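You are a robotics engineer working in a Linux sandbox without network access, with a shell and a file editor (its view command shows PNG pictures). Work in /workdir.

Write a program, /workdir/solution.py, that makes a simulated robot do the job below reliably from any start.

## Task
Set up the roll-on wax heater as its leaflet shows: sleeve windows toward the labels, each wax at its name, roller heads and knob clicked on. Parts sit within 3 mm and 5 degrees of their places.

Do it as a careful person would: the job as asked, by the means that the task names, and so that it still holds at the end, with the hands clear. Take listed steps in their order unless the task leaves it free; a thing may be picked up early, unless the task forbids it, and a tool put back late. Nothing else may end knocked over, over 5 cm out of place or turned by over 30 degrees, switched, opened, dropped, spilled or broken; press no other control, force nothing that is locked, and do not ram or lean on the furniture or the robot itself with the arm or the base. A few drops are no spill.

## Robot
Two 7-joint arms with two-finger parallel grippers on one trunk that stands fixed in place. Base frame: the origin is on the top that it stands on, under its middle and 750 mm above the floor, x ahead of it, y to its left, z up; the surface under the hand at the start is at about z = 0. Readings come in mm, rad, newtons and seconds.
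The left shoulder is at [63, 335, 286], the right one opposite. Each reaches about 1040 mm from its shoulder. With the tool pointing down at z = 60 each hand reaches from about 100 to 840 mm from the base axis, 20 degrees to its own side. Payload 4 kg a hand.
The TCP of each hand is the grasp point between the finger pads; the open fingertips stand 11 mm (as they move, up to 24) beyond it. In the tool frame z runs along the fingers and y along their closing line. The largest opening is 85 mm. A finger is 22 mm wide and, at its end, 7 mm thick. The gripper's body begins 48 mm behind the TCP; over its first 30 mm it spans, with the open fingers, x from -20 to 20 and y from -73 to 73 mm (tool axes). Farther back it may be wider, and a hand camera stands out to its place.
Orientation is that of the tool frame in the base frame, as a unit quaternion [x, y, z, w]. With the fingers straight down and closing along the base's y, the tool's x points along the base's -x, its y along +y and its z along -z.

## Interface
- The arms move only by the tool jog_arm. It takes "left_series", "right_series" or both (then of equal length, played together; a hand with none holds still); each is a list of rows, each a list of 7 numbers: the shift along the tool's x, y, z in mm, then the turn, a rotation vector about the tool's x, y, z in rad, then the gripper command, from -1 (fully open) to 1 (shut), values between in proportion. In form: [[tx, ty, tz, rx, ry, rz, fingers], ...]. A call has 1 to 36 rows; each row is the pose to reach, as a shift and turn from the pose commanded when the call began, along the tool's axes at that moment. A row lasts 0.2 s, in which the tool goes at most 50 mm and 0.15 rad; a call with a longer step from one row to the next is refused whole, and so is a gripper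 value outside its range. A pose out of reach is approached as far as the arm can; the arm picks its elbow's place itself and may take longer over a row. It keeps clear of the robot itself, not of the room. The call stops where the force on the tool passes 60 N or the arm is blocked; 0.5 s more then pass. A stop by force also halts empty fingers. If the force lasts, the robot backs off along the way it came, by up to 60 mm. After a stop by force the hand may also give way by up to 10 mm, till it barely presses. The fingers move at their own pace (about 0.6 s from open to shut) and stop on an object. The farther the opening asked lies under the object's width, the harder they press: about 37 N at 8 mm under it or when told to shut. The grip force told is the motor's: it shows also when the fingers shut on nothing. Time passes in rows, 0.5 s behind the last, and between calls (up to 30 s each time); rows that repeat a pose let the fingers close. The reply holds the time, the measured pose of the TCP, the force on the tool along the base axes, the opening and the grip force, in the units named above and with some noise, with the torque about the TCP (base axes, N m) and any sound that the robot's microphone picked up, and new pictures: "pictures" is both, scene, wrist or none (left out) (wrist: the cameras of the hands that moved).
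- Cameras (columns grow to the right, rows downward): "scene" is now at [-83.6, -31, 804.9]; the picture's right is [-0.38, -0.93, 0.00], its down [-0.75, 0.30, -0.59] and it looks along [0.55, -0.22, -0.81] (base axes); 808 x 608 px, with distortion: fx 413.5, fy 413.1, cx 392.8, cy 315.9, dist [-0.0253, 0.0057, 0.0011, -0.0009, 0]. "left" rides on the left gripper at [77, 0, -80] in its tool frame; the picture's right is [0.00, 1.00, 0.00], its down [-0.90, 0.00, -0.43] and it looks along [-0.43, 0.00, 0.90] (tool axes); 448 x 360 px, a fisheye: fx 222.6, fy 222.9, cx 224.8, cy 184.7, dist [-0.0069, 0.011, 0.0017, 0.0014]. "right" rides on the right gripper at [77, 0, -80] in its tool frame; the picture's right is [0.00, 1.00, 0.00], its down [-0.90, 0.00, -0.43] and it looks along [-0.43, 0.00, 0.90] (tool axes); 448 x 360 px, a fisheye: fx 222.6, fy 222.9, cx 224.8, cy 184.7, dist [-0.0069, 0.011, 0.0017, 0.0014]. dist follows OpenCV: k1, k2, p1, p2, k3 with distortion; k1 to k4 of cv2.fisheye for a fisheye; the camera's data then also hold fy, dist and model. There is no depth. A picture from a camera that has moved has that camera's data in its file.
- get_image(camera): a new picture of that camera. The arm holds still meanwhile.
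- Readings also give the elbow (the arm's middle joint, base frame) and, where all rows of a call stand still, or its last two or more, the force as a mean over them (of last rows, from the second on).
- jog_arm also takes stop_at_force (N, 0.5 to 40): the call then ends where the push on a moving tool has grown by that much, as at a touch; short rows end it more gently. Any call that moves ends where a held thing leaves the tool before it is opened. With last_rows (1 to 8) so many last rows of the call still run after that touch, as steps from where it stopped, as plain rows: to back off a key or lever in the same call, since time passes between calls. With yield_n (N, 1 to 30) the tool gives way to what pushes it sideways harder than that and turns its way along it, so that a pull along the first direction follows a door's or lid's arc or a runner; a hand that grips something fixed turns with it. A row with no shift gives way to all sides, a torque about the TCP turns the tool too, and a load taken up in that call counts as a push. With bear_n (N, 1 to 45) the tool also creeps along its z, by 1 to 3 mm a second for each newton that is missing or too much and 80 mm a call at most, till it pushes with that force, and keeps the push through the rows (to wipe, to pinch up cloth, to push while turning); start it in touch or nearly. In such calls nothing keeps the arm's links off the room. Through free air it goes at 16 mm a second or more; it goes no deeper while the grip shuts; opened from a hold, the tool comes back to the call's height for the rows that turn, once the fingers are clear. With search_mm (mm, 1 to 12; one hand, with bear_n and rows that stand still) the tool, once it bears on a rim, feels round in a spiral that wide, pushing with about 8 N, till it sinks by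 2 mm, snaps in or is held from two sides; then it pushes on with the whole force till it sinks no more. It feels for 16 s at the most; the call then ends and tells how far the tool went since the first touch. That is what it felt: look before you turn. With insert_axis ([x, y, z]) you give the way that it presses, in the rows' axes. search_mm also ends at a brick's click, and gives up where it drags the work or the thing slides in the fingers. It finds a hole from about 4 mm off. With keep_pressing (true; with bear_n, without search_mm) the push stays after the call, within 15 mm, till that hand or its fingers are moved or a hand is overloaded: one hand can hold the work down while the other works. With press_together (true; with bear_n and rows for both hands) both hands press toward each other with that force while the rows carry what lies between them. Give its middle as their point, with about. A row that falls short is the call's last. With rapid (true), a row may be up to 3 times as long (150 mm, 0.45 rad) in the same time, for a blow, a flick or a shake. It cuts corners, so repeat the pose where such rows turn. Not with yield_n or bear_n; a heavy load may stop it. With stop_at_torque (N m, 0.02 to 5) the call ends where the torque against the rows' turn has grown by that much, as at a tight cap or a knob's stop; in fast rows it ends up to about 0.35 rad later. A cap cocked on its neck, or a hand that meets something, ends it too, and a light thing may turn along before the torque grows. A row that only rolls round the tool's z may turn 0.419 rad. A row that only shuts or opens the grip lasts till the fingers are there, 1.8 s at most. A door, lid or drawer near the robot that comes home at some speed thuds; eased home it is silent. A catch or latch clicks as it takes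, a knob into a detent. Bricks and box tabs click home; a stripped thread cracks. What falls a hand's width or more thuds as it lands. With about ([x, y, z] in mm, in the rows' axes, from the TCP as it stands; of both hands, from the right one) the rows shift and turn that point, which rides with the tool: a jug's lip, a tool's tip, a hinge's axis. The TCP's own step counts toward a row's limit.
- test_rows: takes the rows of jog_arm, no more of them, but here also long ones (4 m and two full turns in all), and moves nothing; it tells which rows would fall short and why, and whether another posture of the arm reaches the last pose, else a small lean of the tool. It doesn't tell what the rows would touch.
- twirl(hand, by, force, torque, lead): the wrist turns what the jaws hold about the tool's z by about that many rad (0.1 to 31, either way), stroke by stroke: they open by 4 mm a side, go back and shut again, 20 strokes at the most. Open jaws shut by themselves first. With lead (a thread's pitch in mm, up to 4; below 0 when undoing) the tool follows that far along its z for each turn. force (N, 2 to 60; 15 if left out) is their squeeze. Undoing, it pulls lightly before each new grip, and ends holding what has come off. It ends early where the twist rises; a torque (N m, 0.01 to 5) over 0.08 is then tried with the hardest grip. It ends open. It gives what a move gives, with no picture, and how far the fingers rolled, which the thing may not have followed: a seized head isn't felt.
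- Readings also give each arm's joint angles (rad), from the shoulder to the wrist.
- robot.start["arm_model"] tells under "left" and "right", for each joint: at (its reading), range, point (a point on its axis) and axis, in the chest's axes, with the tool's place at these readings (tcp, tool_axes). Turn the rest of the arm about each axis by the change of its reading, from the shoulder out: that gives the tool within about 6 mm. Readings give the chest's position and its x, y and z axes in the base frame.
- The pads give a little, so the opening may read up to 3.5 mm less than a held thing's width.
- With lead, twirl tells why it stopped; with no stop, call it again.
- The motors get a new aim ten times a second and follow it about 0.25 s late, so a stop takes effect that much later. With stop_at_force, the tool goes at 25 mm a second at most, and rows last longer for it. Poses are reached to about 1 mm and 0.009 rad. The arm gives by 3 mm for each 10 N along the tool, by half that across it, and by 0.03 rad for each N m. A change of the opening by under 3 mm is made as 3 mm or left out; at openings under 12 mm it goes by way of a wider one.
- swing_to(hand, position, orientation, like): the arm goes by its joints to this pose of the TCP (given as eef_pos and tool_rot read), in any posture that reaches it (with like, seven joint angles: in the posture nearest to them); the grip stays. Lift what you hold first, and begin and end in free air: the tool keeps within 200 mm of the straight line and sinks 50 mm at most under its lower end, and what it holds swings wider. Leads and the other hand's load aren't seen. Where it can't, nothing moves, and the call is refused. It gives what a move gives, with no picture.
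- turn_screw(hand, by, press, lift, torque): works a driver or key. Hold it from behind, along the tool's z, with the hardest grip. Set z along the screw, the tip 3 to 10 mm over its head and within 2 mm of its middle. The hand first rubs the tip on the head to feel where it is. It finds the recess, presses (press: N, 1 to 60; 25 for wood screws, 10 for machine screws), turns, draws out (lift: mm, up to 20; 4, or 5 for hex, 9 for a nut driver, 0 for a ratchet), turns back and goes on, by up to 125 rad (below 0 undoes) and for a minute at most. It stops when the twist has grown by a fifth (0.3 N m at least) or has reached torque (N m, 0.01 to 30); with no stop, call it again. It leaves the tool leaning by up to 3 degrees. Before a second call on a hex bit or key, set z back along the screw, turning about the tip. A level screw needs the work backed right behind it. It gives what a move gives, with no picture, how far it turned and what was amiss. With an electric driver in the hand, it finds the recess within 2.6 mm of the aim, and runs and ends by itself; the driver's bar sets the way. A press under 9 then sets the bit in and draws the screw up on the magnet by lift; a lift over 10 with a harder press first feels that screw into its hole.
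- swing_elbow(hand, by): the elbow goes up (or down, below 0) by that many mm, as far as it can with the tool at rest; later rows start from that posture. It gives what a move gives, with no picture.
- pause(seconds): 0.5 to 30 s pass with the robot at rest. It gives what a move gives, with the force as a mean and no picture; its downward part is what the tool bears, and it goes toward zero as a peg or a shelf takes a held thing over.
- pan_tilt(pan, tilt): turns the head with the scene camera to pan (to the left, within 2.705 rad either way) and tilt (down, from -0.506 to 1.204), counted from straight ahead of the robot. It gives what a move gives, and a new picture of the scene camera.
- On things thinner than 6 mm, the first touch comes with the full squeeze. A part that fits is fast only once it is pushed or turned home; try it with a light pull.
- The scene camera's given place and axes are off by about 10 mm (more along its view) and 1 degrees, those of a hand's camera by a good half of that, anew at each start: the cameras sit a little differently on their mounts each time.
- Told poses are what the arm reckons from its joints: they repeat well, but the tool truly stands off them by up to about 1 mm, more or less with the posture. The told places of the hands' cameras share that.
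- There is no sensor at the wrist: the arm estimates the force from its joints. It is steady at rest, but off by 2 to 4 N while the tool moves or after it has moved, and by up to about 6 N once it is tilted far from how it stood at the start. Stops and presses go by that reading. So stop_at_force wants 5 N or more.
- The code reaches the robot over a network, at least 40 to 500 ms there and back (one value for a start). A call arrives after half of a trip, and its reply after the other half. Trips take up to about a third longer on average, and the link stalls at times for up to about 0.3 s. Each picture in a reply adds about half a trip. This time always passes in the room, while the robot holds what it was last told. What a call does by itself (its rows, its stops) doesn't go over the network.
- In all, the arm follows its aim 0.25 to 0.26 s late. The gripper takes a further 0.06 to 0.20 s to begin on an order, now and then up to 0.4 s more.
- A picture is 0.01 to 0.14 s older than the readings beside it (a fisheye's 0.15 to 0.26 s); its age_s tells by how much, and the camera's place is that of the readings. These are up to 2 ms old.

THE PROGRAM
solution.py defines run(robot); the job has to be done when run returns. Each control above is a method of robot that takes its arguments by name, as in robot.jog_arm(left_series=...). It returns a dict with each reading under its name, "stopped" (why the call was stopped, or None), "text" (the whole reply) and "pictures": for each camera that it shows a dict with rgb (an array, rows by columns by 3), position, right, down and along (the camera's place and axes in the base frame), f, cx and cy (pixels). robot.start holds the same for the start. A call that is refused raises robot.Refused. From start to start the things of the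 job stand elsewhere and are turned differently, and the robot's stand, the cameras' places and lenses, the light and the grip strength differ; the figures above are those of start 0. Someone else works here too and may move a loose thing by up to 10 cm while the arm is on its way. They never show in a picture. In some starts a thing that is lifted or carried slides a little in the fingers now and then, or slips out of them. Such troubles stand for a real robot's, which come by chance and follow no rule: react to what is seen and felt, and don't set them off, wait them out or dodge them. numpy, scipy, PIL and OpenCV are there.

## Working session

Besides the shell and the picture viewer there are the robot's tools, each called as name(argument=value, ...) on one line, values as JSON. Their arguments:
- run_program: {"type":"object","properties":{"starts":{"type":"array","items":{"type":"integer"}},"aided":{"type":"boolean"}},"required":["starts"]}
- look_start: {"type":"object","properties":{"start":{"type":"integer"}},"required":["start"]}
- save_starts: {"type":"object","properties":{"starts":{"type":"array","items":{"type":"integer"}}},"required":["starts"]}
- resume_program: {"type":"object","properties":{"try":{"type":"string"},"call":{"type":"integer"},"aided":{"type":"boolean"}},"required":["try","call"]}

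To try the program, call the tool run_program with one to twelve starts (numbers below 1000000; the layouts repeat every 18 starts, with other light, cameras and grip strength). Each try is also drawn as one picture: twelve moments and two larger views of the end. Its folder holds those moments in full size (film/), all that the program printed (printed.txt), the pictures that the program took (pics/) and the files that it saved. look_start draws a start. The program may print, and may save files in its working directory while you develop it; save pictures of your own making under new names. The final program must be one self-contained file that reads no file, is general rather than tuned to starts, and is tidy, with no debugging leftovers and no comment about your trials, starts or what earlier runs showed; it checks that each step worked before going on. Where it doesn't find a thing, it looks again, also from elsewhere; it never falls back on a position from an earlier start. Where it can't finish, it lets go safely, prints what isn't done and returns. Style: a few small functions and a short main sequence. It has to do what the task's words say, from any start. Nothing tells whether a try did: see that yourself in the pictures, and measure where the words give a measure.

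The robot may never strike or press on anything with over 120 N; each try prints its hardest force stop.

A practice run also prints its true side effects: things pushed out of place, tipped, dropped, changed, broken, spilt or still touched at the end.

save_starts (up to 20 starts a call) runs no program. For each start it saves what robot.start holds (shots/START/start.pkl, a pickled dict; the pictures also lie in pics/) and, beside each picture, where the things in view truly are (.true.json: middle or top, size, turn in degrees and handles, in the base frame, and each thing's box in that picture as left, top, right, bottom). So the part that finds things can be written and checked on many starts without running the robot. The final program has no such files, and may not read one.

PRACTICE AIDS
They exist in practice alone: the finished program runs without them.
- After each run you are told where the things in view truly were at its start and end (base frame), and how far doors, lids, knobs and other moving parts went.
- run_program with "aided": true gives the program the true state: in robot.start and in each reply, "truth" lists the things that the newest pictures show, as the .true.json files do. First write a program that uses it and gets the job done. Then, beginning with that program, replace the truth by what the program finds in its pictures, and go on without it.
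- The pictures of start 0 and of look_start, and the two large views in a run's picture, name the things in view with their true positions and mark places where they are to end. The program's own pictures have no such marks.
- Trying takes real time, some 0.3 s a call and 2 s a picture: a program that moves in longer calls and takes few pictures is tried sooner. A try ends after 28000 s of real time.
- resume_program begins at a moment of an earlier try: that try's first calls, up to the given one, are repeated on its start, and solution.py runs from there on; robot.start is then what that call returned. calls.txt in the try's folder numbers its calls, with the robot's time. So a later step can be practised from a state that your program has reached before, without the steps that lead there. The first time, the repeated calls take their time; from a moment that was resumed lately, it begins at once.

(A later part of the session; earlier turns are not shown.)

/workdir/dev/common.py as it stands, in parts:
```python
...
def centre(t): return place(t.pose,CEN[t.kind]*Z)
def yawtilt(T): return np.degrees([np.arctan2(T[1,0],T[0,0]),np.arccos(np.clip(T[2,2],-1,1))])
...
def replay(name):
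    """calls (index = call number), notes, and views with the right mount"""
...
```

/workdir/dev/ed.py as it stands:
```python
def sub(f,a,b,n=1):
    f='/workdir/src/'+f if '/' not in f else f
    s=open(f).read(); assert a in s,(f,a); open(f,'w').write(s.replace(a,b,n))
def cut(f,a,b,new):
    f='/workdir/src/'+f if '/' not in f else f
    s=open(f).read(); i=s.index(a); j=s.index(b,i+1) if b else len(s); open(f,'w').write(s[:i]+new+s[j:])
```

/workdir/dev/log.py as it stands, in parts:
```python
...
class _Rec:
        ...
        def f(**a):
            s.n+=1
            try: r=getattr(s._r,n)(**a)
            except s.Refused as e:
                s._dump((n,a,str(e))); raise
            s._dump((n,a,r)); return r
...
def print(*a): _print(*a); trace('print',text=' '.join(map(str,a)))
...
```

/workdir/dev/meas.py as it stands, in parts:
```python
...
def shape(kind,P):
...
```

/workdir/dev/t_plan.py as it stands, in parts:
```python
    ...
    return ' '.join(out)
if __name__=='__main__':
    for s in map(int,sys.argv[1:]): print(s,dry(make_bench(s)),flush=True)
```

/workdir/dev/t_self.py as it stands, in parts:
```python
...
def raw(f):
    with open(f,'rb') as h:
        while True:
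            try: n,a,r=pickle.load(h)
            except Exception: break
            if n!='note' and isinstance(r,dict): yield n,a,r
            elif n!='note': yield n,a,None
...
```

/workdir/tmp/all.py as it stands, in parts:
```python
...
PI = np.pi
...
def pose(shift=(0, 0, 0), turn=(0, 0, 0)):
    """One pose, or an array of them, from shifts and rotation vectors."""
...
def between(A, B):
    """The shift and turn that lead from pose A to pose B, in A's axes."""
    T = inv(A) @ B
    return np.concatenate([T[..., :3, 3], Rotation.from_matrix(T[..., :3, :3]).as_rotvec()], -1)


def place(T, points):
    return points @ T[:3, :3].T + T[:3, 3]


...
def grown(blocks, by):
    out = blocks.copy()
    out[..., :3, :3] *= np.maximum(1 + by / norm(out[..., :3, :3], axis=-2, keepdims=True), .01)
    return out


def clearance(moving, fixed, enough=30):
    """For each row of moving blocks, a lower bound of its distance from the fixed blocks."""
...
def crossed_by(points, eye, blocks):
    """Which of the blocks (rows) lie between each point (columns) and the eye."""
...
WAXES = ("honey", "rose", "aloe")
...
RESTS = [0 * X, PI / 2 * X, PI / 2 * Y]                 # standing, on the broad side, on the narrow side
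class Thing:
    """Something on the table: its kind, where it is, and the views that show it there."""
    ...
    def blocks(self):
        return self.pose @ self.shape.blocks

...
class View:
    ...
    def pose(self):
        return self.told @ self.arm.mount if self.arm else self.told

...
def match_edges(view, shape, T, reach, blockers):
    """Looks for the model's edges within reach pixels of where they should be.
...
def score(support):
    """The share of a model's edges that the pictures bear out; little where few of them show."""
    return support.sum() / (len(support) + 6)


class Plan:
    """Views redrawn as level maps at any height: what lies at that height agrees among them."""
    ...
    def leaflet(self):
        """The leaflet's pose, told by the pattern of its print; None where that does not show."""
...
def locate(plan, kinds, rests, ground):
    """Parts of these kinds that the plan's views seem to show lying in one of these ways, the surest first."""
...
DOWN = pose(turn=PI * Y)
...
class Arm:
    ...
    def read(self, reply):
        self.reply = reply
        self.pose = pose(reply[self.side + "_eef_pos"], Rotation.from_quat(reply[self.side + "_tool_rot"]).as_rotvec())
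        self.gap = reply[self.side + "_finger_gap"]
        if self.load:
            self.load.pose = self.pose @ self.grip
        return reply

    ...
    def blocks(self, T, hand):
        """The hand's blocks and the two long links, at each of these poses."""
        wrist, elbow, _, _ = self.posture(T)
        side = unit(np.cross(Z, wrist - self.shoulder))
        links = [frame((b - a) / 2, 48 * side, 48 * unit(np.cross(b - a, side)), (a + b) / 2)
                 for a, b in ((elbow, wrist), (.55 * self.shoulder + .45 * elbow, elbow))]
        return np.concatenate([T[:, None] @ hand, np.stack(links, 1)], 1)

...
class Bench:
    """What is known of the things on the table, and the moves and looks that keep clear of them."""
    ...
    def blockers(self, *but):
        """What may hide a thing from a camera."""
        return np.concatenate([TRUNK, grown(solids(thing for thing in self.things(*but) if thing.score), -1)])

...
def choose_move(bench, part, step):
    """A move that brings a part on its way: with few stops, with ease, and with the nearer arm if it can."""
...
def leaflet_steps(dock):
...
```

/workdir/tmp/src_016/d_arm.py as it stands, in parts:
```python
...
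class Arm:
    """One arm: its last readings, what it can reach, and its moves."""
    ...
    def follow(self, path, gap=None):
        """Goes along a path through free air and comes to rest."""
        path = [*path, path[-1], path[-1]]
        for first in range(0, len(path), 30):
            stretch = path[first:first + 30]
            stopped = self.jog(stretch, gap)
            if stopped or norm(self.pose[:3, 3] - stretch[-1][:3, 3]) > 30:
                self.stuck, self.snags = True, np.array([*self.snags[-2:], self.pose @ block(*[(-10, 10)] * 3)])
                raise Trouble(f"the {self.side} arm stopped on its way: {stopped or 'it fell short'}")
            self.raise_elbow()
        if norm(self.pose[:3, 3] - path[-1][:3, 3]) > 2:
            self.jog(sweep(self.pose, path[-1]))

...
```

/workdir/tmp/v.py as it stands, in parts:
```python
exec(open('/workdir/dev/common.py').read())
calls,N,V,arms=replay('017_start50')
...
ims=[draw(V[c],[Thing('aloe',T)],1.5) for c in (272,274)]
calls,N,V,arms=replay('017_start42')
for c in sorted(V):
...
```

View /workdir/tmp/a.png

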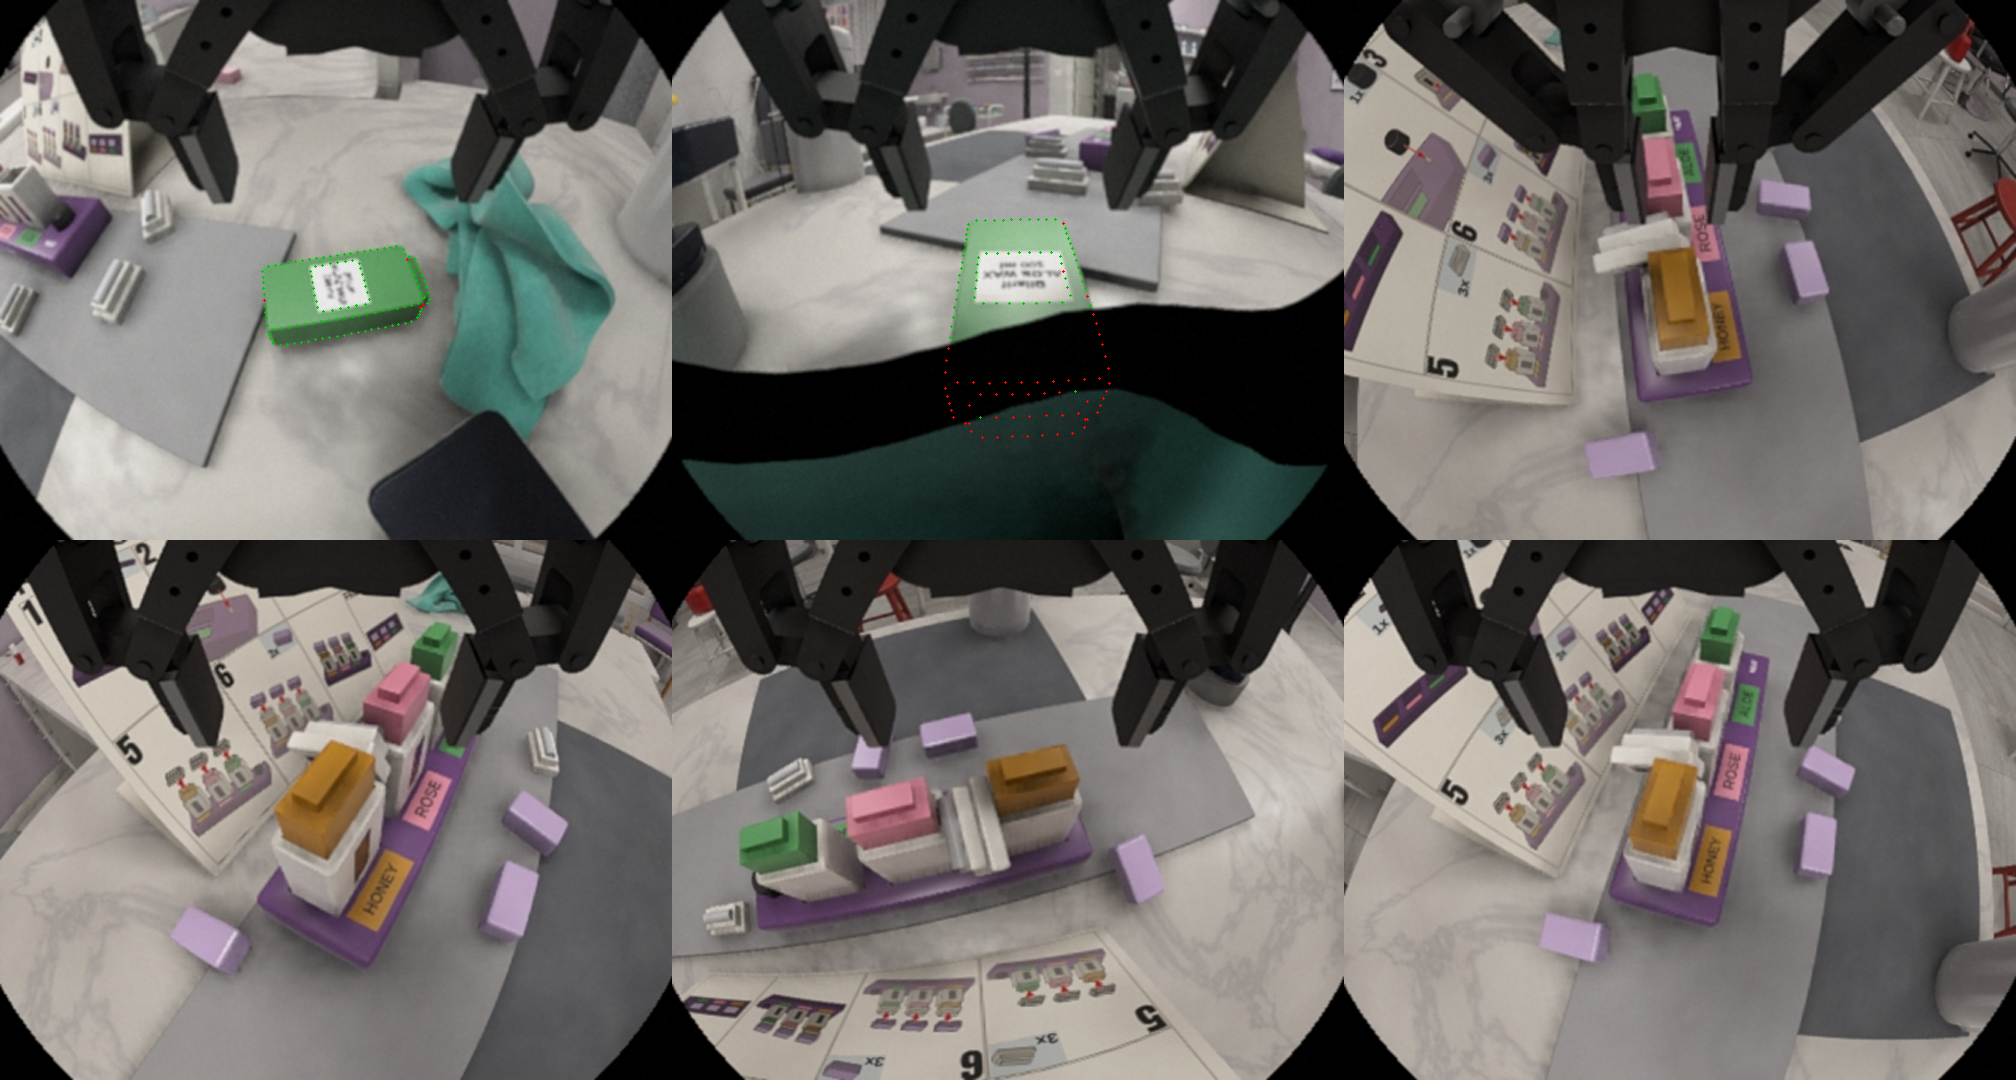

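```bash
cd /workdir && cat > dev/t_lean.py <<'EOF'
exec(open('/workdir/dev/common.py').read())
class FR:
    def __init__(s,st): s.start=st
def bench_at(name,call):
    calls,N,V,arms=replay(name); b=Bench(FR(calls[0][2])); st=[d for t,d in N if t=='stock'][0]
    th=[Thing(k,T,score=s) for k,s,T in st['things']]; b.dock,b.leaflet,b.board=th[0],th[1],th[-1]; b.loose=th[2:-1]; b.headroom=125
    b.arms.sort(key=lambda arm: norm(arm.shoulder - b.dock.middle))
    for a in b.arms: a.pose=pose(a.shoulder + (300, 200 * a.sign, 130), (a.sign * .6 + PI) * Z) @ DOWN; a.parked=True
    global read_labels; read_labels=lambda d: WAXES
    steps=leaflet_steps(b.dock); done=set()
    for t,d in N:
        if d['call']>call: break
        if t=='move':
            mv=d; step=[s for s in steps if s.name==d['name']][0]
            b.loose=[p for p in b.loose if norm(p.middle-place(d['part'],p.shape.middle))>15]
        if t=='check' and not step.part: step.part=Thing(step.kind,step.goal,score=.7); b.seated.append(step.part)
    return b,steps,V
def shows_through(bench,thing):
    out=[]
    for view,other in product(thing.views,(bench.dock,*bench.seated)):
        points,*_,support=match_edges(view,other.shape,other.pose,1.5,bench.blockers(other,thing))
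        if len(points): out+=list(support[crossed_by(points,view.pose[:3,3],grown(thing.blocks,-1.5)).any(0)])
    return np.array(out)
LEANS=[a*X for a in (.5,-.5,1,-1)]+[a*Y for a in (.5,1)]
if __name__=='__main__':
  for call,cs,true in ((325,(318,320,322,325),None),(445,(439,441,443,445),(444,-128,28))):
    b,steps,V=bench_at('017_start42',call); views=[V[c] for c in cs]
    print([t['centre'] for v in views for t in v.truth if 'head' in t['name']][:6])
    plan=Plan(views,b.dock.middle,200,b.blockers())
    for top in (4,44,100,126):
        for nm,rests in (('flat',RESTS),('lean',LEANS)):
            t0=time.time(); f=locate(plan,['head'],rests,top)
            for t in f[:4]:
                free=clearance(grown(t.blocks[None,:1],-6),b.blockers(b.leaflet))[0]>0 and clearance(grown(t.blocks[None,:1],-99),b.blockers())[0]>0
                if t.score>.4 and free: s=shows_through(b,t); print(call,top,nm,'%.2f'%t.score,centre(t).round(),yawtilt(t.pose).round(),'through',len(s),'%.2f'%score(s),'%.0fs'%(time.time()-t0))
EOF
OMP_NUM_THREADS=2 python3 dev/t_lean.py
```

```text
[[430.0, -387.0, 23.0], [400.0, -150.0, 114.0], [598.0, -350.0, 23.0], [430.0, -387.0, 23.0], [400.0, -150.0, 114.0], [598.0, -350.0, 23.0]]
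325 4 lean 0.41 [ 437. -371.   22.] [154.  58.] through 0 0.00 2s
325 44 flat 0.45 [ 578. -305.   56.] [134.  69.] through 3 0.26 1s
325 44 lean 0.47 [ 392. -214.   60.] [134.  30.] through 79 0.53 2s
325 44 lean 0.43 [ 398. -209.   49.] [137. 126.] through 66 0.47 2s
325 100 flat 0.69 [ 400. -150.  113.] [46. 70.] through 93 0.25 1s
325 100 flat 0.43 [ 397. -145.  107.] [ 45. 165.] through 98 0.28 1s
325 100 flat 0.42 [ 347. -152.  104.] [135.  90.] through 166 0.58 1s
325 100 lean 0.43 [ 394. -147.  115.] [45. 50.] through 109 0.28 2s
[[357.0, -130.0, 151.0], [444.0, -128.0, 28.0], [418.0, -190.0, 151.0], [357.0, -130.0, 151.0], [444.0, -128.0, 28.0], [418.0, -190.0, 151.0]]
445 44 lean 0.49 [ 392. -212.   55.] [134.  12.] through 72 0.70 2s
445 100 lean 0.42 [ 485. -238.  108.] [135. 122.] through 113 0.63 2s
```

```bash
cd /workdir && python3 - <<'EOF'
exec(open('dev/ed.py').read())
# arm: a later stretch of a path starts where the arm truly is
sub('d_arm.py',"if stopped or norm(self.pose[:3, 3] - stretch[-1][:3, 3]) > 30:","miss = between(self.pose, stretch[-1])\n            if stopped or norm(miss[:3]) > 15 or norm(miss[3:]) > .045 and first + 30 < len(path):")
EOF
git diff 2>/dev/null | head -0; python3 - <<'EOF'
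import sys
sys.argv=['x']
__name__='lib'
exec(open('/workdir/dev/t_lean.py').read())
b,steps,V=bench_at('017_start42',325); views=[V[c] for c in (318,320,322,325)]
t=locate(Plan(views,b.dock.middle,200,b.blockers()),['head'],RESTS,100)[0]; b.loose.append(t); t0=time.time()
m=choose_move(b,t,steps[7]); print(m and (m.cost,m.width,m.seats,yawtilt(m.end),yawtilt(t.pose@m.grip)),time.time()-t0)
b,steps,V=bench_at('017_start42',445)
for ax in (X,-X,Y,-Y):
    t=Thing('head',pose((444,-128,28),np.radians(-160)*Z)@pose(turn=np.radians(143)*ax)@pose(-14.5*Z),score=.7); b.loose.append(t); t0=time.time()
    m=choose_move(b,t,steps[9]); print(place(inv(b.dock.pose),t.middle).round(),m and (m.cost,m.width,m.seats,yawtilt(m.end),yawtilt(t.pose@m.grip)),time.time()-t0); b.loose.remove(t)
print(place(inv(b.dock.pose),b.leaflet.pose[:3,3]))
EOF
python3 - <<'EOF'
# how far do stretches of paths end from their aims?
exec(open('/workdir/dev/t_self.py').read().split("rows=[]")[0])
M=[]
for d in sorted(glob.glob('/workdir/runs/01[67]*')):
    A=None
    for i,(n,a,r) in enumerate(raw(d+'/log.pkl')):
        if A is None:
            class R: start=r
            A={s:Arm(R,s) for s in ('left','right')}
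        if not r or 'left_eef_pos' not in r: continue
        side='left' if 'left_series' in a else 'right'; arm=A[side]; P=arm.pose
        [x.read(r) for x in A.values()]
        if n=='jog_arm' and len(a)==1 and not r['stopped']:
            row=a[side+'_series'][-1]; m=between(P@pose(row[:3],row[3:6]),arm.pose); M.append((norm(m[:3]),norm(m[3:])))
            if M[-1][0]>8 or M[-1][1]>.04: print(d[14:],i,len(a[side+'_series']),np.round(M[-1],2))
print(len(M),np.percentile(M,[50,99,99.9],axis=0))
EOF
```

```text
(np.float64(9.331773442313333), np.float64(56.0), False, array([105.03,   0.33]), array([129.44, 152.16])) 0.47720932960510254
[-41.  69.  27.] None 0.7721679210662842
[-50.  74.  27.] None 0.9394195079803467
[-43.  76.  27.] None 0.6793994903564453
[-48.  67.  27.] None 0.4662034511566162
[70.84 90.12 -7.31]
016_start16 297 1 [24.14  0.02]
016_start23 455 1 [16.32  0.01]
017_start37 310 1 [15.44  0.01]
017_start37 363 1 [17.75  0.01]
017_start37 406 1 [19.06  0.02]
017_start42 359 1 [11.53  0.01]
017_start42 389 1 [18.28  0.01]
017_start47 88 30 [25.76  0.01]
6000 [[ 0.64  0.  ]
 [ 2.55  0.01]
 [15.44  0.01]]
```

```bash
cd /workdir && wc -l src/*.py dev/log.py && cat build.sh && cat src/a_geometry.py src/b_shapes.py
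```

```text
   97 src/a_geometry.py
  119 src/b_shapes.py
  298 src/c_vision.py
  163 src/d_arm.py
  283 src/e_bench.py
  153 src/f_plan.py
  387 src/g_job.py
   26 dev/log.py
 1526 total
#!/bin/sh
cd /workdir && cat src/*.py dev/log.py > solution.py && python3 -m py_compile solution.py && echo built
"""Sets up the roll-on wax heater in the leaflet's order: knob, sleeves, cartridges, heads, covers.

Every thing is a small solid model whose edges are fitted to the hand cameras' pictures.
Lengths are in mm, angles in rad; a pose is a 4 x 4 matrix in the base frame.
"""
from collections import namedtuple
from functools import cache, cached_property
from itertools import permutations, product

import cv2
import numpy as np
from numpy.linalg import inv, norm
from scipy.optimize import least_squares
from scipy.spatial.transform import Rotation

X, Y, Z = np.eye(3)
PI = np.pi
NOTHING = np.empty((0, 4, 4))


class Trouble(Exception):
    """A step did not work; the message says what was seen or felt."""


# ---------------------------------------------------------------- geometry

def unit(v):
    return v / np.maximum(norm(v, axis=-1, keepdims=True), 1e-9)


def dot(a, b):
    return np.sum(a * b, axis=-1)


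def pose(shift=(0, 0, 0), turn=(0, 0, 0)):
    """One pose, or an array of them, from shifts and rotation vectors."""
    shift, turn = np.broadcast_arrays(np.array(shift, float), np.array(turn, float))
    T = np.tile(np.eye(4), shift.shape[:-1] + (1, 1))
    T[..., :3, :3] = Rotation.from_rotvec(turn.reshape(-1, 3).copy()).as_matrix().reshape(shift.shape + (3,))
    T[..., :3, 3] = shift
    return T


def frame(x, y, z, origin):
    """The pose (or poses) with these axes and this origin."""
    top = np.stack(np.broadcast_arrays(x, y, z, origin), -1)
    return np.concatenate([top, np.broadcast_to([0., 0, 0, 1], top.shape[:-2] + (1, 4))], -2)


def between(A, B):
    """The shift and turn that lead from pose A to pose B, in A's axes."""
    T = inv(A) @ B
    return np.concatenate([T[..., :3, 3], Rotation.from_matrix(T[..., :3, :3]).as_rotvec()], -1)


def place(T, points):
    return points @ T[:3, :3].T + T[:3, 3]


def raised(T, by):
    return pose(np.multiply.outer(by, Z)) @ T


def block(xs, ys, zs):
    """A box between these bounds, as the matrix that maps the cube -1..1 onto it."""
    bounds = np.sort(np.array([xs, ys, zs], float))
    return frame(*np.diag(bounds[:, 1] - bounds[:, 0]) / 2, bounds.mean(1))


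def grown(blocks, by):
    out = blocks.copy()
    out[..., :3, :3] *= np.maximum(1 + by / norm(out[..., :3, :3], axis=-2, keepdims=True), .01)
    return out


def clearance(moving, fixed, enough=30):
    """For each row of moving blocks, a lower bound of its distance from the fixed blocks."""
    span = abs(moving[..., :3, :3]).sum(-1)[:, :, None] + abs(fixed[:, :3, :3]).sum(-1)
    apart = (abs(moving[:, :, None, :3, 3] - fixed[:, :3, 3]) - span).max(-1)
    row, i, j = np.nonzero(apart < enough)
    a, b = moving[row, i, :3].swapaxes(1, 2), fixed[j, :3].swapaxes(1, 2)
    crossed = np.cross(a[:, :3, None], b[:, None, :3]).reshape(-1, 9, 3) + 1e-4 * Z
    axes = unit(np.concatenate([a[:, :3], b[:, :3], crossed], 1)).swapaxes(1, 2)
    gaps = abs((a[:, 3:] - b[:, 3:]) @ axes)[:, 0] - abs(a[:, :3] @ axes).sum(1) - abs(b[:, :3] @ axes).sum(1)
    least = np.full(len(moving), float(enough))
    np.minimum.at(least, row, gaps.max(1))
    return least


def crossed_by(points, eye, blocks):
    """Which of the blocks (rows) lie between each point (columns) and the eye."""
    into = inv(blocks)
    start = points @ into[:, :3, :3].swapaxes(1, 2) + into[:, None, :3, 3]
    way = (into[:, :3, :3] @ eye + into[:, :3, 3])[:, None] - start + 1e-9
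    low, high = (-1 - start) / way, (1 - start) / way
    return np.minimum(np.maximum(low, high).min(2), 1) > np.maximum(np.minimum(low, high).max(2), 0)


# ---------------------------------------------------------------- models of the things

HUES = {"honey": (37, 20, .16), "rose": (340, 24, .13), "aloe": (128, 28, .13), "violet": (278, 30, .07),
        "teal": (172, 18, .25)}         # hue and its tolerance in degrees, least saturation
COLOURS = [*HUES, "wax", "grey", "ink", "dark"]         # "dark" means darker than what lies around it
FRONT, BACK, UNDER = pose(turn=PI / 2 * X), pose(turn=-PI / 2 * X), pose(turn=PI * X)
WAXES = ("honey", "rose", "aloe")
POCKETS = (-105, -20, 65)               # along the dock; the labels lie before them
BOARD_TOP = 8.


def rectangle(length, width, x=0, y=0):
    return np.array([(-1, -1), (1, -1), (1, 1), (-1, 1)]) * (length / 2, width / 2) + (x, y)


def circle(diameter, x=0, y=0):
    angles = np.arange(16) * PI / 8
    return np.c_[np.cos(angles), np.sin(angles)] * diameter / 2 / np.cos(PI / 16) + (x, y)


def prism(outline, low, high, colour, chamfer=0., at=np.eye(4)):
    """The edges and the block of a solid; where low equals high, the edges of a flat patch."""
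    corners = np.c_[outline, np.zeros(len(outline))]
    ahead = np.roll(corners, -1, 0)
    outward = unit(np.cross(ahead - corners, Z))
    style, edges = "patch" if low == high else "sharp" if len(outline) == 4 else "round", []
    for a, b, out, before in zip(corners, ahead, outward, np.roll(outward, 1, 0)):
        edges.append((a + high * Z, b + high * Z, Z, out))
        if low < high:
            edges += [(a + low * Z, b + low * Z, -Z, out), (a + low * Z, a + high * Z, before, out)]
    edges = [(*place(at, np.array([a, b])), at[:3, :3] @ m, at[:3, :3] @ n, chamfer, style, COLOURS.index(colour))
             for a, b, m, n in edges]
    return edges, at @ block(*zip(outline.min(0), outline.max(0)), (low, high)) if low < high else None


class Shape:
    """A thing's solid blocks, and points sampled along its edges. Its origin is the middle of its foot."""

    def __init__(self, spacing, *pieces):
        rows, blocks = [], []
        for edges, solid in pieces:
            blocks += [] if solid is None else [solid]
            for a, b, m, n, chamfer, style, colour in edges:
                length, inset = norm(b - a), 1 + chamfer
                count = max(int(length / spacing), 1)
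                rows += [(a + unit(b - a) * (inset + (length - 2 * inset) * (k + .5) / count), unit(b - a), m, n,
                          chamfer, style, colour, len(blocks) - 1) for k in range(count)]
        (self.points, self.along, self.face, self.other_face, self.chamfer, self.style, self.colour,
         self.owner) = map(np.array, zip(*rows))
        self.blocks = np.array(blocks)
        self.middle = self.blocks[0, :3, 3]
        self.size = 2 * norm(self.blocks[0, :3, :3], axis=0)

    def outline(self, eye):
        """The edge points as they look from the eye, the way into their faces, their slack, and which show."""
        sight = unit(eye - self.points)
        a, b = dot(sight, self.face), dot(sight, self.other_face)
        patch, swap = self.style == "patch", ((b > a) & (self.style != "patch"))[:, None]
        shown, averted = np.where(swap, self.other_face, self.face), np.where(swap, self.face, self.other_face)
        crease = (np.minimum(a, b) > 0) & ~patch
        wide = self.chamfer > .012 * norm(eye - self.points, axis=1)    # such a chamfer shows as two lines
        share = np.where(crease, np.where(wide, np.arange(len(a)) % 2, .5), a + b > 0)[:, None]
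        points = self.points - self.chamfer[:, None] * (share * shown + (1 - share) * averted)
        smooth = self.style == "round"
        shows = np.where(smooth, a * b < 0, dot(sight, shown) > .15)
        return points, np.where(smooth[:, None], -shown, -averted), self.chamfer * crease * np.where(wide, .15, .6), shows


def cartridge(wax):
    return Shape(5, prism(rectangle(50, 26), 0, 102, wax, .7),
                 prism(rectangle(36, 34, 0, 50), 13, 13, "grey", at=FRONT),
                 prism(rectangle(36, 34, 0, -50), 13, 13, "grey", at=BACK),
                 prism(rectangle(35.5, 13.5), 102, 110, wax))


SHEET = pose(turn=np.radians(62) * X)   # the leaflet's face; on it, the rows (from, to, height) of print and of paper
PRINTED = [(-195, -60, 288), (-40, 105, 288), (-190, -115, 194), (-95, -35, 168), (15, 85, 178), (115, 185, 175),
           (120, 170, 208), (-185, -115, 38), (-85, -15, 36), (15, 85, 62), (115, 190, 65)]
BLANK = [(-190, -110, 232), (-90, -10, 234), (10, 190, 238), (-190, -120, 158), (10, 90, 148), (110, 190, 148),
         (-170, -50, 112), (10, 190, 112), (-190, 0, 10), (10, 90, 24), (110, 190, 28)]
SHAPES = {
    "dock": Shape(6, prism(rectangle(310, 90), 0, 36, "violet", 3),
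                  *(prism(rectangle(63, 39, x, 8), 36, 36, "dark") for x in POCKETS),
                  *(prism(rectangle(56, 22, x, -27), 36.2, 36.2, "wax") for x in POCKETS)),
    "board": Shape(20, prism(rectangle(760, 200), 0, BOARD_TOP, "grey")),
    "leaflet": Shape(99, prism(rectangle(436, 312, 0, 150), -100, 8, "grey", at=SHEET),
                     prism(rectangle(436, 210, 0, 97), 0, 10, "grey")),
    "knob": Shape(2.8, prism(circle(29.6), 0, 16.5, "dark"), prism(circle(26), 19, 19, "grey"),
                  prism(rectangle(6, 6), 0, 0, "dark", at=UNDER)),
    "sleeve": Shape(5, prism(rectangle(62, 38), 0, 88, "grey", 3), prism(rectangle(51, 27), 88, 88, "dark"),
                    prism(rectangle(18, 42, 0, 52), 19, 19, "dark", at=FRONT)),
    **{wax: cartridge(wax) for wax in WAXES},
    "head": Shape(4, prism(rectangle(56, 32), 0, 12, "grey", 1.8),
                  prism(rectangle(36.5, 14.5), 0, 0, "dark", at=UNDER),
                  prism(rectangle(48, 22), 12, 22, "grey"),
                  prism(circle(12, 0, 23), -22, 22, "grey", at=frame(Y, Z, X, 0 * X))),
    "cover": Shape(4, prism(rectangle(56, 32), 0, 24, "violet", 2.2), prism(rectangle(49, 23), 0, 0, "dark", at=UNDER)),
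}
PARTS = [kind for kind in SHAPES if kind not in ("dock", "board", "leaflet")]
RESTS = [0 * X, PI / 2 * X, PI / 2 * Y]                 # standing, on the broad side, on the narrow side


class Thing:
    """Something on the table: its kind, where it is, and the views that show it there."""

    def __init__(self, kind, where, views=(), score=0.):
        self.kind, self.shape, self.pose, self.views = kind, SHAPES[kind], where, list(views)
        self.score = score              # how well the views bear it out; 0 once it is lost
        self.holders = []               # what it was put into

    @property
    def blocks(self):
        return self.pose @ self.shape.blocks

    @property
    def middle(self):
        return place(self.pose, self.shape.middle)
```

```bash
cd /workdir && cat src/c_vision.py
```

```text
# ---------------------------------------------------------------- seeing

NEUTRAL = .4                            # the support of an edge that tells neither for nor against a model


def ramp(value, low, high):
    return np.clip((value - low) / (high - low), 0, 1)


class View:
    """A picture with its camera; for a hand camera also the arm, whose fingers hide a part of it."""

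    def __init__(self, picture, arm=None):
        self.picture, self.arm = picture, arm
        self.told = frame(*(np.array(picture[key], float) for key in ("right", "down", "along", "position")))
        self.fingers = NOTHING
        if arm:
            self.fingers = arm.pose @ grown(hand_blocks(arm.gap, fingertip(arm.gap))[:9], 1)

    @property
    def pose(self):
        return self.told @ self.arm.mount if self.arm else self.told

    @cached_property
    def image(self):
        """The picture, smoothed, with its greys made neutral and its brightness made alike."""
        rgb = cv2.GaussianBlur(self.picture["rgb"].astype(np.float32), (0, 0), .6)
        greys = rgb[(rgb.min(2) > 60) & (rgb.max(2) < 245) & (rgb.min(2) > .72 * rgb.max(2))]
        return rgb / (np.median(greys / greys.mean(1, keepdims=True), 0) * np.percentile(greys, 75)).astype(np.float32)

    @cached_property
    def colours(self):
        """How well each pixel suits each of the COLOURS; glare suits any light colour in part."""
        hue, saturation, value = cv2.split(cv2.cvtColor(cv2.GaussianBlur(self.image, (0, 0), .7), cv2.COLOR_RGB2HSV))
        glare = ramp(self.picture["rgb"].min(2), 235, 250)
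        tints = [ramp(abs((hue - middle + 180) % 360 - 180), 1.3 * spread, .8 * spread) * ramp(value, .1, .2)
                 * ramp(saturation, .6 * least, 1.4 * least) for middle, spread, least in HUES.values()]
        grey = np.maximum(1 - np.max(tints, 0), glare)
        pale = value * (1 - saturation)
        ink = ramp(pale / (cv2.morphologyEx(pale, cv2.MORPH_CLOSE, np.ones((31, 31))) + .01), .88, .6)
        tints = np.maximum([*tints, np.max(tints[:len(WAXES)], 0)], .7 * glare)
        return (255 * np.array([*tints, grey, ink, np.ones_like(grey)])).astype(np.uint8)

    def project(self, points):
        """Pixel coordinates of points in the base frame."""
        lens, T = self.picture, self.pose
        x, y, z = np.moveaxis((points - T[:3, 3]) @ T[:3, :3], -1, 0)
        side, k = np.hypot(x, y) + 1e-9, lens["dist"]
        if lens["model"] == "fisheye":
            angle = np.arctan2(side, z)
            scale = angle * np.polyval([*k[::-1], 1], angle ** 2) / side
        else:
            slope = side / np.maximum(z, .5 * side)
            scale = slope * np.polyval([k[1], k[0], 1], slope ** 2) / side
        return np.stack([lens["f"] * scale * x + lens["cx"], lens["fy"] * scale * y + lens["cy"]], -1)

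    def sees(self, points, blockers):
        """Which points are in the picture with neither the fingers nor a blocker before them."""
        pixels, (rows, columns) = self.project(points), self.image.shape[:2]
        off_middle = abs(pixels - (columns / 2, rows / 2))
        inside = (off_middle < (columns / 2 - 5, rows / 2 - 5)).all(1) & (norm(off_middle, axis=1) < .49 * columns)
        eye, blockers = self.pose[:3, 3], np.concatenate([self.fingers, blockers])
        way, to_block = points.mean(0) - eye, blockers[:, :3, 3] - eye
        off_line = norm(to_block - np.clip(to_block @ way / (way @ way), 0, 1)[:, None] * way, axis=1)
        near = off_line < norm(blockers[:, :3, :3], axis=(1, 2)) + norm(points - points.mean(0), axis=1).max()
        return inside & ~crossed_by(points, eye, blockers[near]).any(0)


def match_edges(view, shape, T, reach, blockers):
    """Looks for the model's edges within reach pixels of where they should be.

    Gives for each edge point that shows: its place, the pixels that it moves across its edge for
    each mm, whether it bounds a flat patch, the offset of the edge found, a weight for fitting,
    and the support (0 to 1) for it.
    """
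    eye = place(inv(T), view.pose[:3, 3])
    points, inward, slack, shows = shape.outline(eye)
    others = np.arange(len(shape.blocks))[:, None] != shape.owner
    shows &= ~(crossed_by(points, eye, grown(shape.blocks, -1)) & others).any(0)
    points = place(T, points)
    shows &= view.sees(points, blockers)
    if not shows.any():
        return np.empty((0, 3)), np.empty((0, 3)), *np.empty((4, 0))
    points, colour = points[shows], shape.colour[shows]
    pixels = view.project(points)
    jacobian = (view.project(points[:, None] + .1 * np.eye(3)) - pixels[:, None]) / .1
    along, inward = (np.einsum("nk,nkp->np", v[shows] @ T[:3, :3].T, jacobian) for v in (shape.along, inward))
    along = unit(along)
    across = along[:, ::-1] * (1, -1)
    across *= np.where(dot(across, inward) > 0, -1, 1)[:, None]

    steps = np.arange(-2 * reach - 6, 2 * reach + 5) / 2
    line = pixels[:, None] + steps[:, None] * across[:, None]
    left, middle, right = (cv2.remap(view.image, (line + k * along[:, None]).astype(np.float32), None, cv2.INTER_CUBIC)
                           for k in (-1.2, 0, 1.2))
    profile = (left + middle + right) / 3
    rise = profile[:, 6:] - profile[:, 4:-2]
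    slope, skew = norm(rise, axis=2), norm(right - left, axis=2)[:, 5:-1] / 2.4
    column, row = np.clip(line[:, 1:-5].round().astype(int), 0, np.array(view.image.shape[1::-1]) - 1).transpose(2, 0, 1)
    suits = view.colours[colour[:, None], row, column] / 255 * ((colour != COLOURS.index("dark"))[:, None] | (rise.sum(2) > 0))
    quality = (suits * slope ** 2 / (slope ** 2 + 2 * skew ** 2 + .04 ** 2))[:, 1:-1]
    quality *= (slope[:, 1:-1] >= slope[:, 2:]) & (slope[:, 1:-1] > slope[:, :-2])
    steps, each = steps[6:-2], np.arange(len(points))
    best = np.argmax(quality * slope[:, 1:-1] ** .3 * np.exp(-.8 * (steps / reach) ** 2), 1)
    a, b, c = (slope[each, best + k] for k in range(3))
    offset = steps[best] + np.clip(.25 * (a - c) / np.minimum(a - 2 * b + c, -1e-6), -.25, .25)

    gain = np.einsum("nkp,np->nk", jacobian, across)
    spread = .5 ** 2 + (slack[shows] * norm(gain, axis=1)) ** 2
    weight = quality[each, best] ** 2 * np.minimum(b / .1, 1) / (spread + offset ** 2 * (2 / reach) ** 2) / 4
    support = quality[each, best] * np.exp(-offset ** 2 / (2 * spread + 1.5))
    support[(view.picture["rgb"][row, column].min((1, 2)) > 245)] = NEUTRAL
    return points, gain, shape.style[shows] == "patch", offset, weight, support


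def normal_equations(matches, T):
    """Least squares for the shift and turn of the frame T that would carry the points onto their edges.

    Blur makes light shapes look larger and dark ones smaller, so rims and patches may each swell a little.
    """
    points, gain, patch, offset, weight, _ = (np.concatenate(column) for column in zip(*matches))
    rows = np.c_[gain @ T[:3, :3], np.cross(points - T[:3, 3], gain) @ T[:3, :3], patch, 1 - patch]
    matrix, pull = rows.T @ (rows * weight[:, None]), rows.T @ (weight * offset)
    share = matrix[:6, 6:] @ inv(matrix[6:, 6:] + np.eye(2) / .3 ** 2)
    return matrix[:6, :6] - share @ matrix[6:, :6], pull[:6] - share @ pull[6:]


def fit(shape, T, views, blockers, doubt, reaches=(5, 4, 3, 2, 2, 1.5, 1.5), axes=None):
    """Refines a pose; doubt says how far it may be off along and about the axes (the base's by default).

    Gives the pose and the support of every edge point that shows.
    """
    start = frame(*(np.eye(4) if axes is None else axes)[:3, :3].T, place(T, shape.middle))
    now, attached, firmness = start, inv(start) @ T, 1 / np.array(doubt, float) ** 2
    for reach in reaches:
        matches = [match_edges(view, shape, now @ attached, reach, blockers) for view in views]
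        matrix, pull = normal_equations(matches, now)
        step = np.linalg.solve(matrix + np.diag(firmness), pull + firmness * between(now, start))
        now = now @ pose(step[:3], step[3:])
    return now @ attached, np.concatenate([match[-1] for match in matches])


def score(support):
    """The share of a model's edges that the pictures bear out; little where few of them show."""
    return support.sum() / (len(support) + 6)


class Plan:
    """Views redrawn as level maps at any height: what lies at that height agrees among them."""
    CELL, PAD = 2.5, 44

    def __init__(self, views, middle, radius, blockers):
        self.views, self.blockers, self.layers, self.pooled = views, blockers, {}, {}
        count = int(2 * radius / self.CELL / 8) + 1
        self.size, self.corner = 8 * count, np.array(middle[:2]) - radius
        nodes = (8 * np.arange(count) + 3.5) * self.CELL
        self.nodes = np.stack(np.meshgrid(nodes, nodes), -1) + self.corner

    def layer(self, height):
        """Maps of the edges (as vectors at twice their normal's angle) and of the colours."""
        if height not in self.layers:
            points = np.dstack([self.nodes, np.full(self.nodes.shape[:2], height)])
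            total = np.zeros((self.size, self.size, 2 + len(COLOURS)), np.float32)
            for view in self.views:
                sight = view.pose[:3, 3] - points
                weight = view.sees(points.reshape(-1, 3), self.blockers).reshape(points.shape[:2])
                weight = weight * ramp(unit(sight)[..., 2], .4, .8) * (400 / norm(sight, axis=2).clip(300)) ** 2
                weight, pixels = (cv2.resize(np.float32(m), total.shape[:2]) for m in (weight, view.project(points)))
                image = cv2.remap(view.image, pixels, None, cv2.INTER_LINEAR)
                dx, dy = (cv2.Sobel(image, -1, *order, scale=1 / 8) for order in ((1, 0), (0, 1)))
                xx, yy, xy = (cv2.transform(m, np.ones((1, 3))) for m in (dx * dx, dy * dy, dx * dy))
                tints = [cv2.remap(m, pixels, None, cv2.INTER_LINEAR) / np.float32(255) for m in view.colours]
                total += cv2.merge([m * weight for m in (*(np.array([xx - yy, 2 * xy]) / (xx + yy + .05 ** 2)), *tints)])
            self.layers[height] = np.float16(total / (total[..., -1:] + .15)).transpose(2, 0, 1)
        return self.layers[height]

    def sums(self, points, channels, weights, pool):
        """For each shift on the level, the weighted sum of the layers' channels at the shifted points."""
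        size, total = self.size // pool, 0
        stride = 2 if pool == 1 else 1
        for (x, y, z), channel, weight in zip(points, channels, weights):
            key = round(z / 6 / pool) * 6 * pool, channel, pool
            if key not in self.pooled:
                shrunk = cv2.resize(np.float32(self.layer(key[0])[channel]), (size, size), interpolation=cv2.INTER_AREA)
                self.pooled[key] = np.pad(shrunk, self.PAD)
            column, row = (round(v / self.CELL / pool) + self.PAD for v in (x, y))
            total = total + float(weight) * self.pooled[key][row:row + size:stride, column:column + size:stride]
        return total

    def summits(self, merits, yaws, least, count):
        """The poses at the highest summits of maps of merit, one map for each yaw."""
        best, turn = np.max(merits, 0), np.argmax(merits, 0)
        rows, columns = np.nonzero((best == cv2.dilate(best, np.ones((7, 7)))) & (best > least))
        cell = self.CELL * (self.size // len(best))
        spots = np.c_[columns, rows] * cell + (cell > 2 * self.CELL) * (cell - self.CELL) / 2 + self.corner
        return [pose((*spots[i], 0), yaws[turn[rows[i], columns[i]]] * Z) for i in np.argsort(-best[rows, columns])[:count]]

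    def peaks(self, shape, rest, count):
        """The likeliest poses of a shape that lies as in the pose rest, shifted and turned on the level."""
        points, inward, _, shows = shape.outline(place(inv(rest), 1e4 * Z))
        points, inward, along = place(rest, points), inward @ rest[:3, :3].T, shape.along @ rest[:3, :3].T
        keep = np.flatnonzero(shows & (abs(along[:, 2]) < .1))
        keep = keep[::len(keep) // 70 + 1]
        pool, ones = 1 if shape.size.max() < 200 else 4, np.ones(len(keep), int)
        yaws = np.arange(0, 2 * PI if pool > 1 else PI, min(6 * pool / shape.size.max(), .14))
        merits = []
        for yaw in yaws:
            on_edge, within = (place(pose(turn=yaw * Z), p[keep]) for p in (points, points + 4 * inward))
            doubled = 2 * (yaw + np.arctan2(along[keep, 1], along[keep, 0]))
            edges = self.sums(on_edge, 0 * ones, -np.cos(doubled), pool) + self.sums(on_edge, ones, -np.sin(doubled), pool)
            merits.append(edges * self.sums(within, 2 + shape.colour[keep], ones, pool))
        return [T @ rest for T in self.summits(merits, yaws, .04 * len(keep) ** 2, count)]

    def leaflet(self):
        """The leaflet's pose, told by the pattern of its print; None where that does not show."""
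        points = place(SHEET, np.array([(x, y, 0) for a, b, y in PRINTED + BLANK for x in np.linspace(a, b, 4)]))
        weights = np.repeat([1, -2], len(points) // 2) * 2 / len(points)
        yaws, ink = np.arange(0, 2 * PI, .03), [2 + COLOURS.index("ink")] * len(points)
        merits = [self.sums(place(pose(turn=yaw * Z), points), ink, weights, 4) for yaw in yaws]
        return next(iter(self.summits(merits, yaws, .24, 1)), None)


def resting(shape, turn, ground):
    """The pose of a shape that is turned so and rests on the ground, its middle over the origin."""
    T = pose(turn=turn) @ pose(-shape.middle)
    return raised(T, ground - place(T, shape.points)[:, 2].min())


def calibrate(arm, dock, views, blockers):
    """Finds from views of the dock how the hand camera sits on its mount, and with that the dock's pose."""
    arm_error = np.diag([.3, .3, .3, .001, .001, .001]) ** 2
    for reaches in ((8, 6, 5, 4, 3, 2, 2, 1.5), (3, 2, 1.5, 1.5)):
        sightings = []
        for view in views:
            T, support = fit(dock.shape, dock.pose, [view], blockers, (10, 10, 10, .03, .03, .03), reaches)
            if score(support) > .45 and support.sum() > 50:
                matrix, _ = normal_equations([match_edges(view, dock.shape, T, 1.5, blockers)], T)
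                sightings.append((view.told, inv(view.pose) @ T, np.linalg.cholesky(inv(inv(matrix + .001 * np.eye(6)) + arm_error)).T))
        if len(sightings) < 3:
            raise Trouble(f"the {arm.side} camera shows the dock too poorly")

        def misfit(x):
            mount, where = pose(x[:3], x[3:6]), dock.pose @ pose(x[6:9], x[9:])
            return np.r_[x[:3] / 4, x[3:6] / .01, (where[2, 3] - BOARD_TOP) / .7, where[:2, 2] / .003,
                         np.ravel([root @ between(told @ mount @ seen, where) for told, seen, root in sightings])]

        x = least_squares(misfit, np.zeros(12), x_scale=np.tile([1, 1, 1, .003, .003, .003], 2)).x
        arm.mount, dock.pose = pose(x[:3], x[3:6]), dock.pose @ pose(x[6:9], x[9:])
    dock.views = views


def best_views(views, thing, blockers, count=4):
    """The nearest views that show most of a thing."""
    points = place(thing.pose, thing.shape.points[::9])
    showing = [view for view in views if view.sees(points, blockers).mean() > .6]
    return sorted(showing, key=lambda view: norm(view.pose[:3, 3] - thing.middle))[:count]


def merit(fitted):
    return np.sum(fitted[1] - NEUTRAL)


def settle(thing, views, blockers):
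    """Fits a part to the views every way round, and keeps the way that they bear out best."""
    shape, doubt = thing.shape, (8, 8, 6 if len(views) > 1 else 1, .2, .2, .2)
    T, _ = fit(shape, thing.pose, views, blockers, doubt)
    turns = (0 * X, PI * X, PI * Y, PI * Z) if thing.kind == "sleeve" else (0 * X, PI * X)
    ways = [T @ pose(shape.middle, turn) @ pose(-shape.middle) for turn in turns]
    thing.pose, support = max((fit(shape, way, views, blockers, doubt, (4, 3, 2, 1.5, 1.5)) for way in ways), key=merit)
    thing.views, thing.score = views, score(support)
    return thing


def lay_flat(thing, ground, blockers):
    """Takes a part to lie flat on the ground, unless its views clearly show that it does not."""
    shape, up = thing.shape, thing.pose[:3, abs(thing.pose[2, :3]).argmax()]
    if thing.kind == "knob" and abs(thing.pose[2, 2]) < .7:
        up = Z - thing.pose[:3, 2] * thing.pose[2, 2]
    turn = Rotation.align_vectors(Z, up * np.sign(up[2]))[0] * Rotation.from_matrix(thing.pose[:3, :3])
    flat = pose(thing.middle * (1, 1, 0)) @ resting(shape, turn.as_rotvec(), ground)
    flat, support = fit(shape, flat, thing.views, blockers, (5, 5, .3, .003, .003, .1))
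    if score(support) > thing.score - .04:
        thing.pose, thing.score = flat, max(thing.score, score(support))


def locate(plan, kinds, rests, ground):
    """Parts of these kinds that the plan's views seem to show lying in one of these ways, the surest first."""
    found = []
    for kind, turn in product(dict.fromkeys(kinds), rests):
        shape = SHAPES[kind]
        for T in plan.peaks(shape, resting(shape, turn, ground), 2 * kinds.count(kind) + 1):
            thing = Thing(kind, T)
            views = best_views(plan.views, thing, plan.blockers)
            if len(views) >= min(len(plan.views), 2):
                found.append(settle(thing, views, plan.blockers))
    return sorted(found, key=lambda thing: -thing.score)
```

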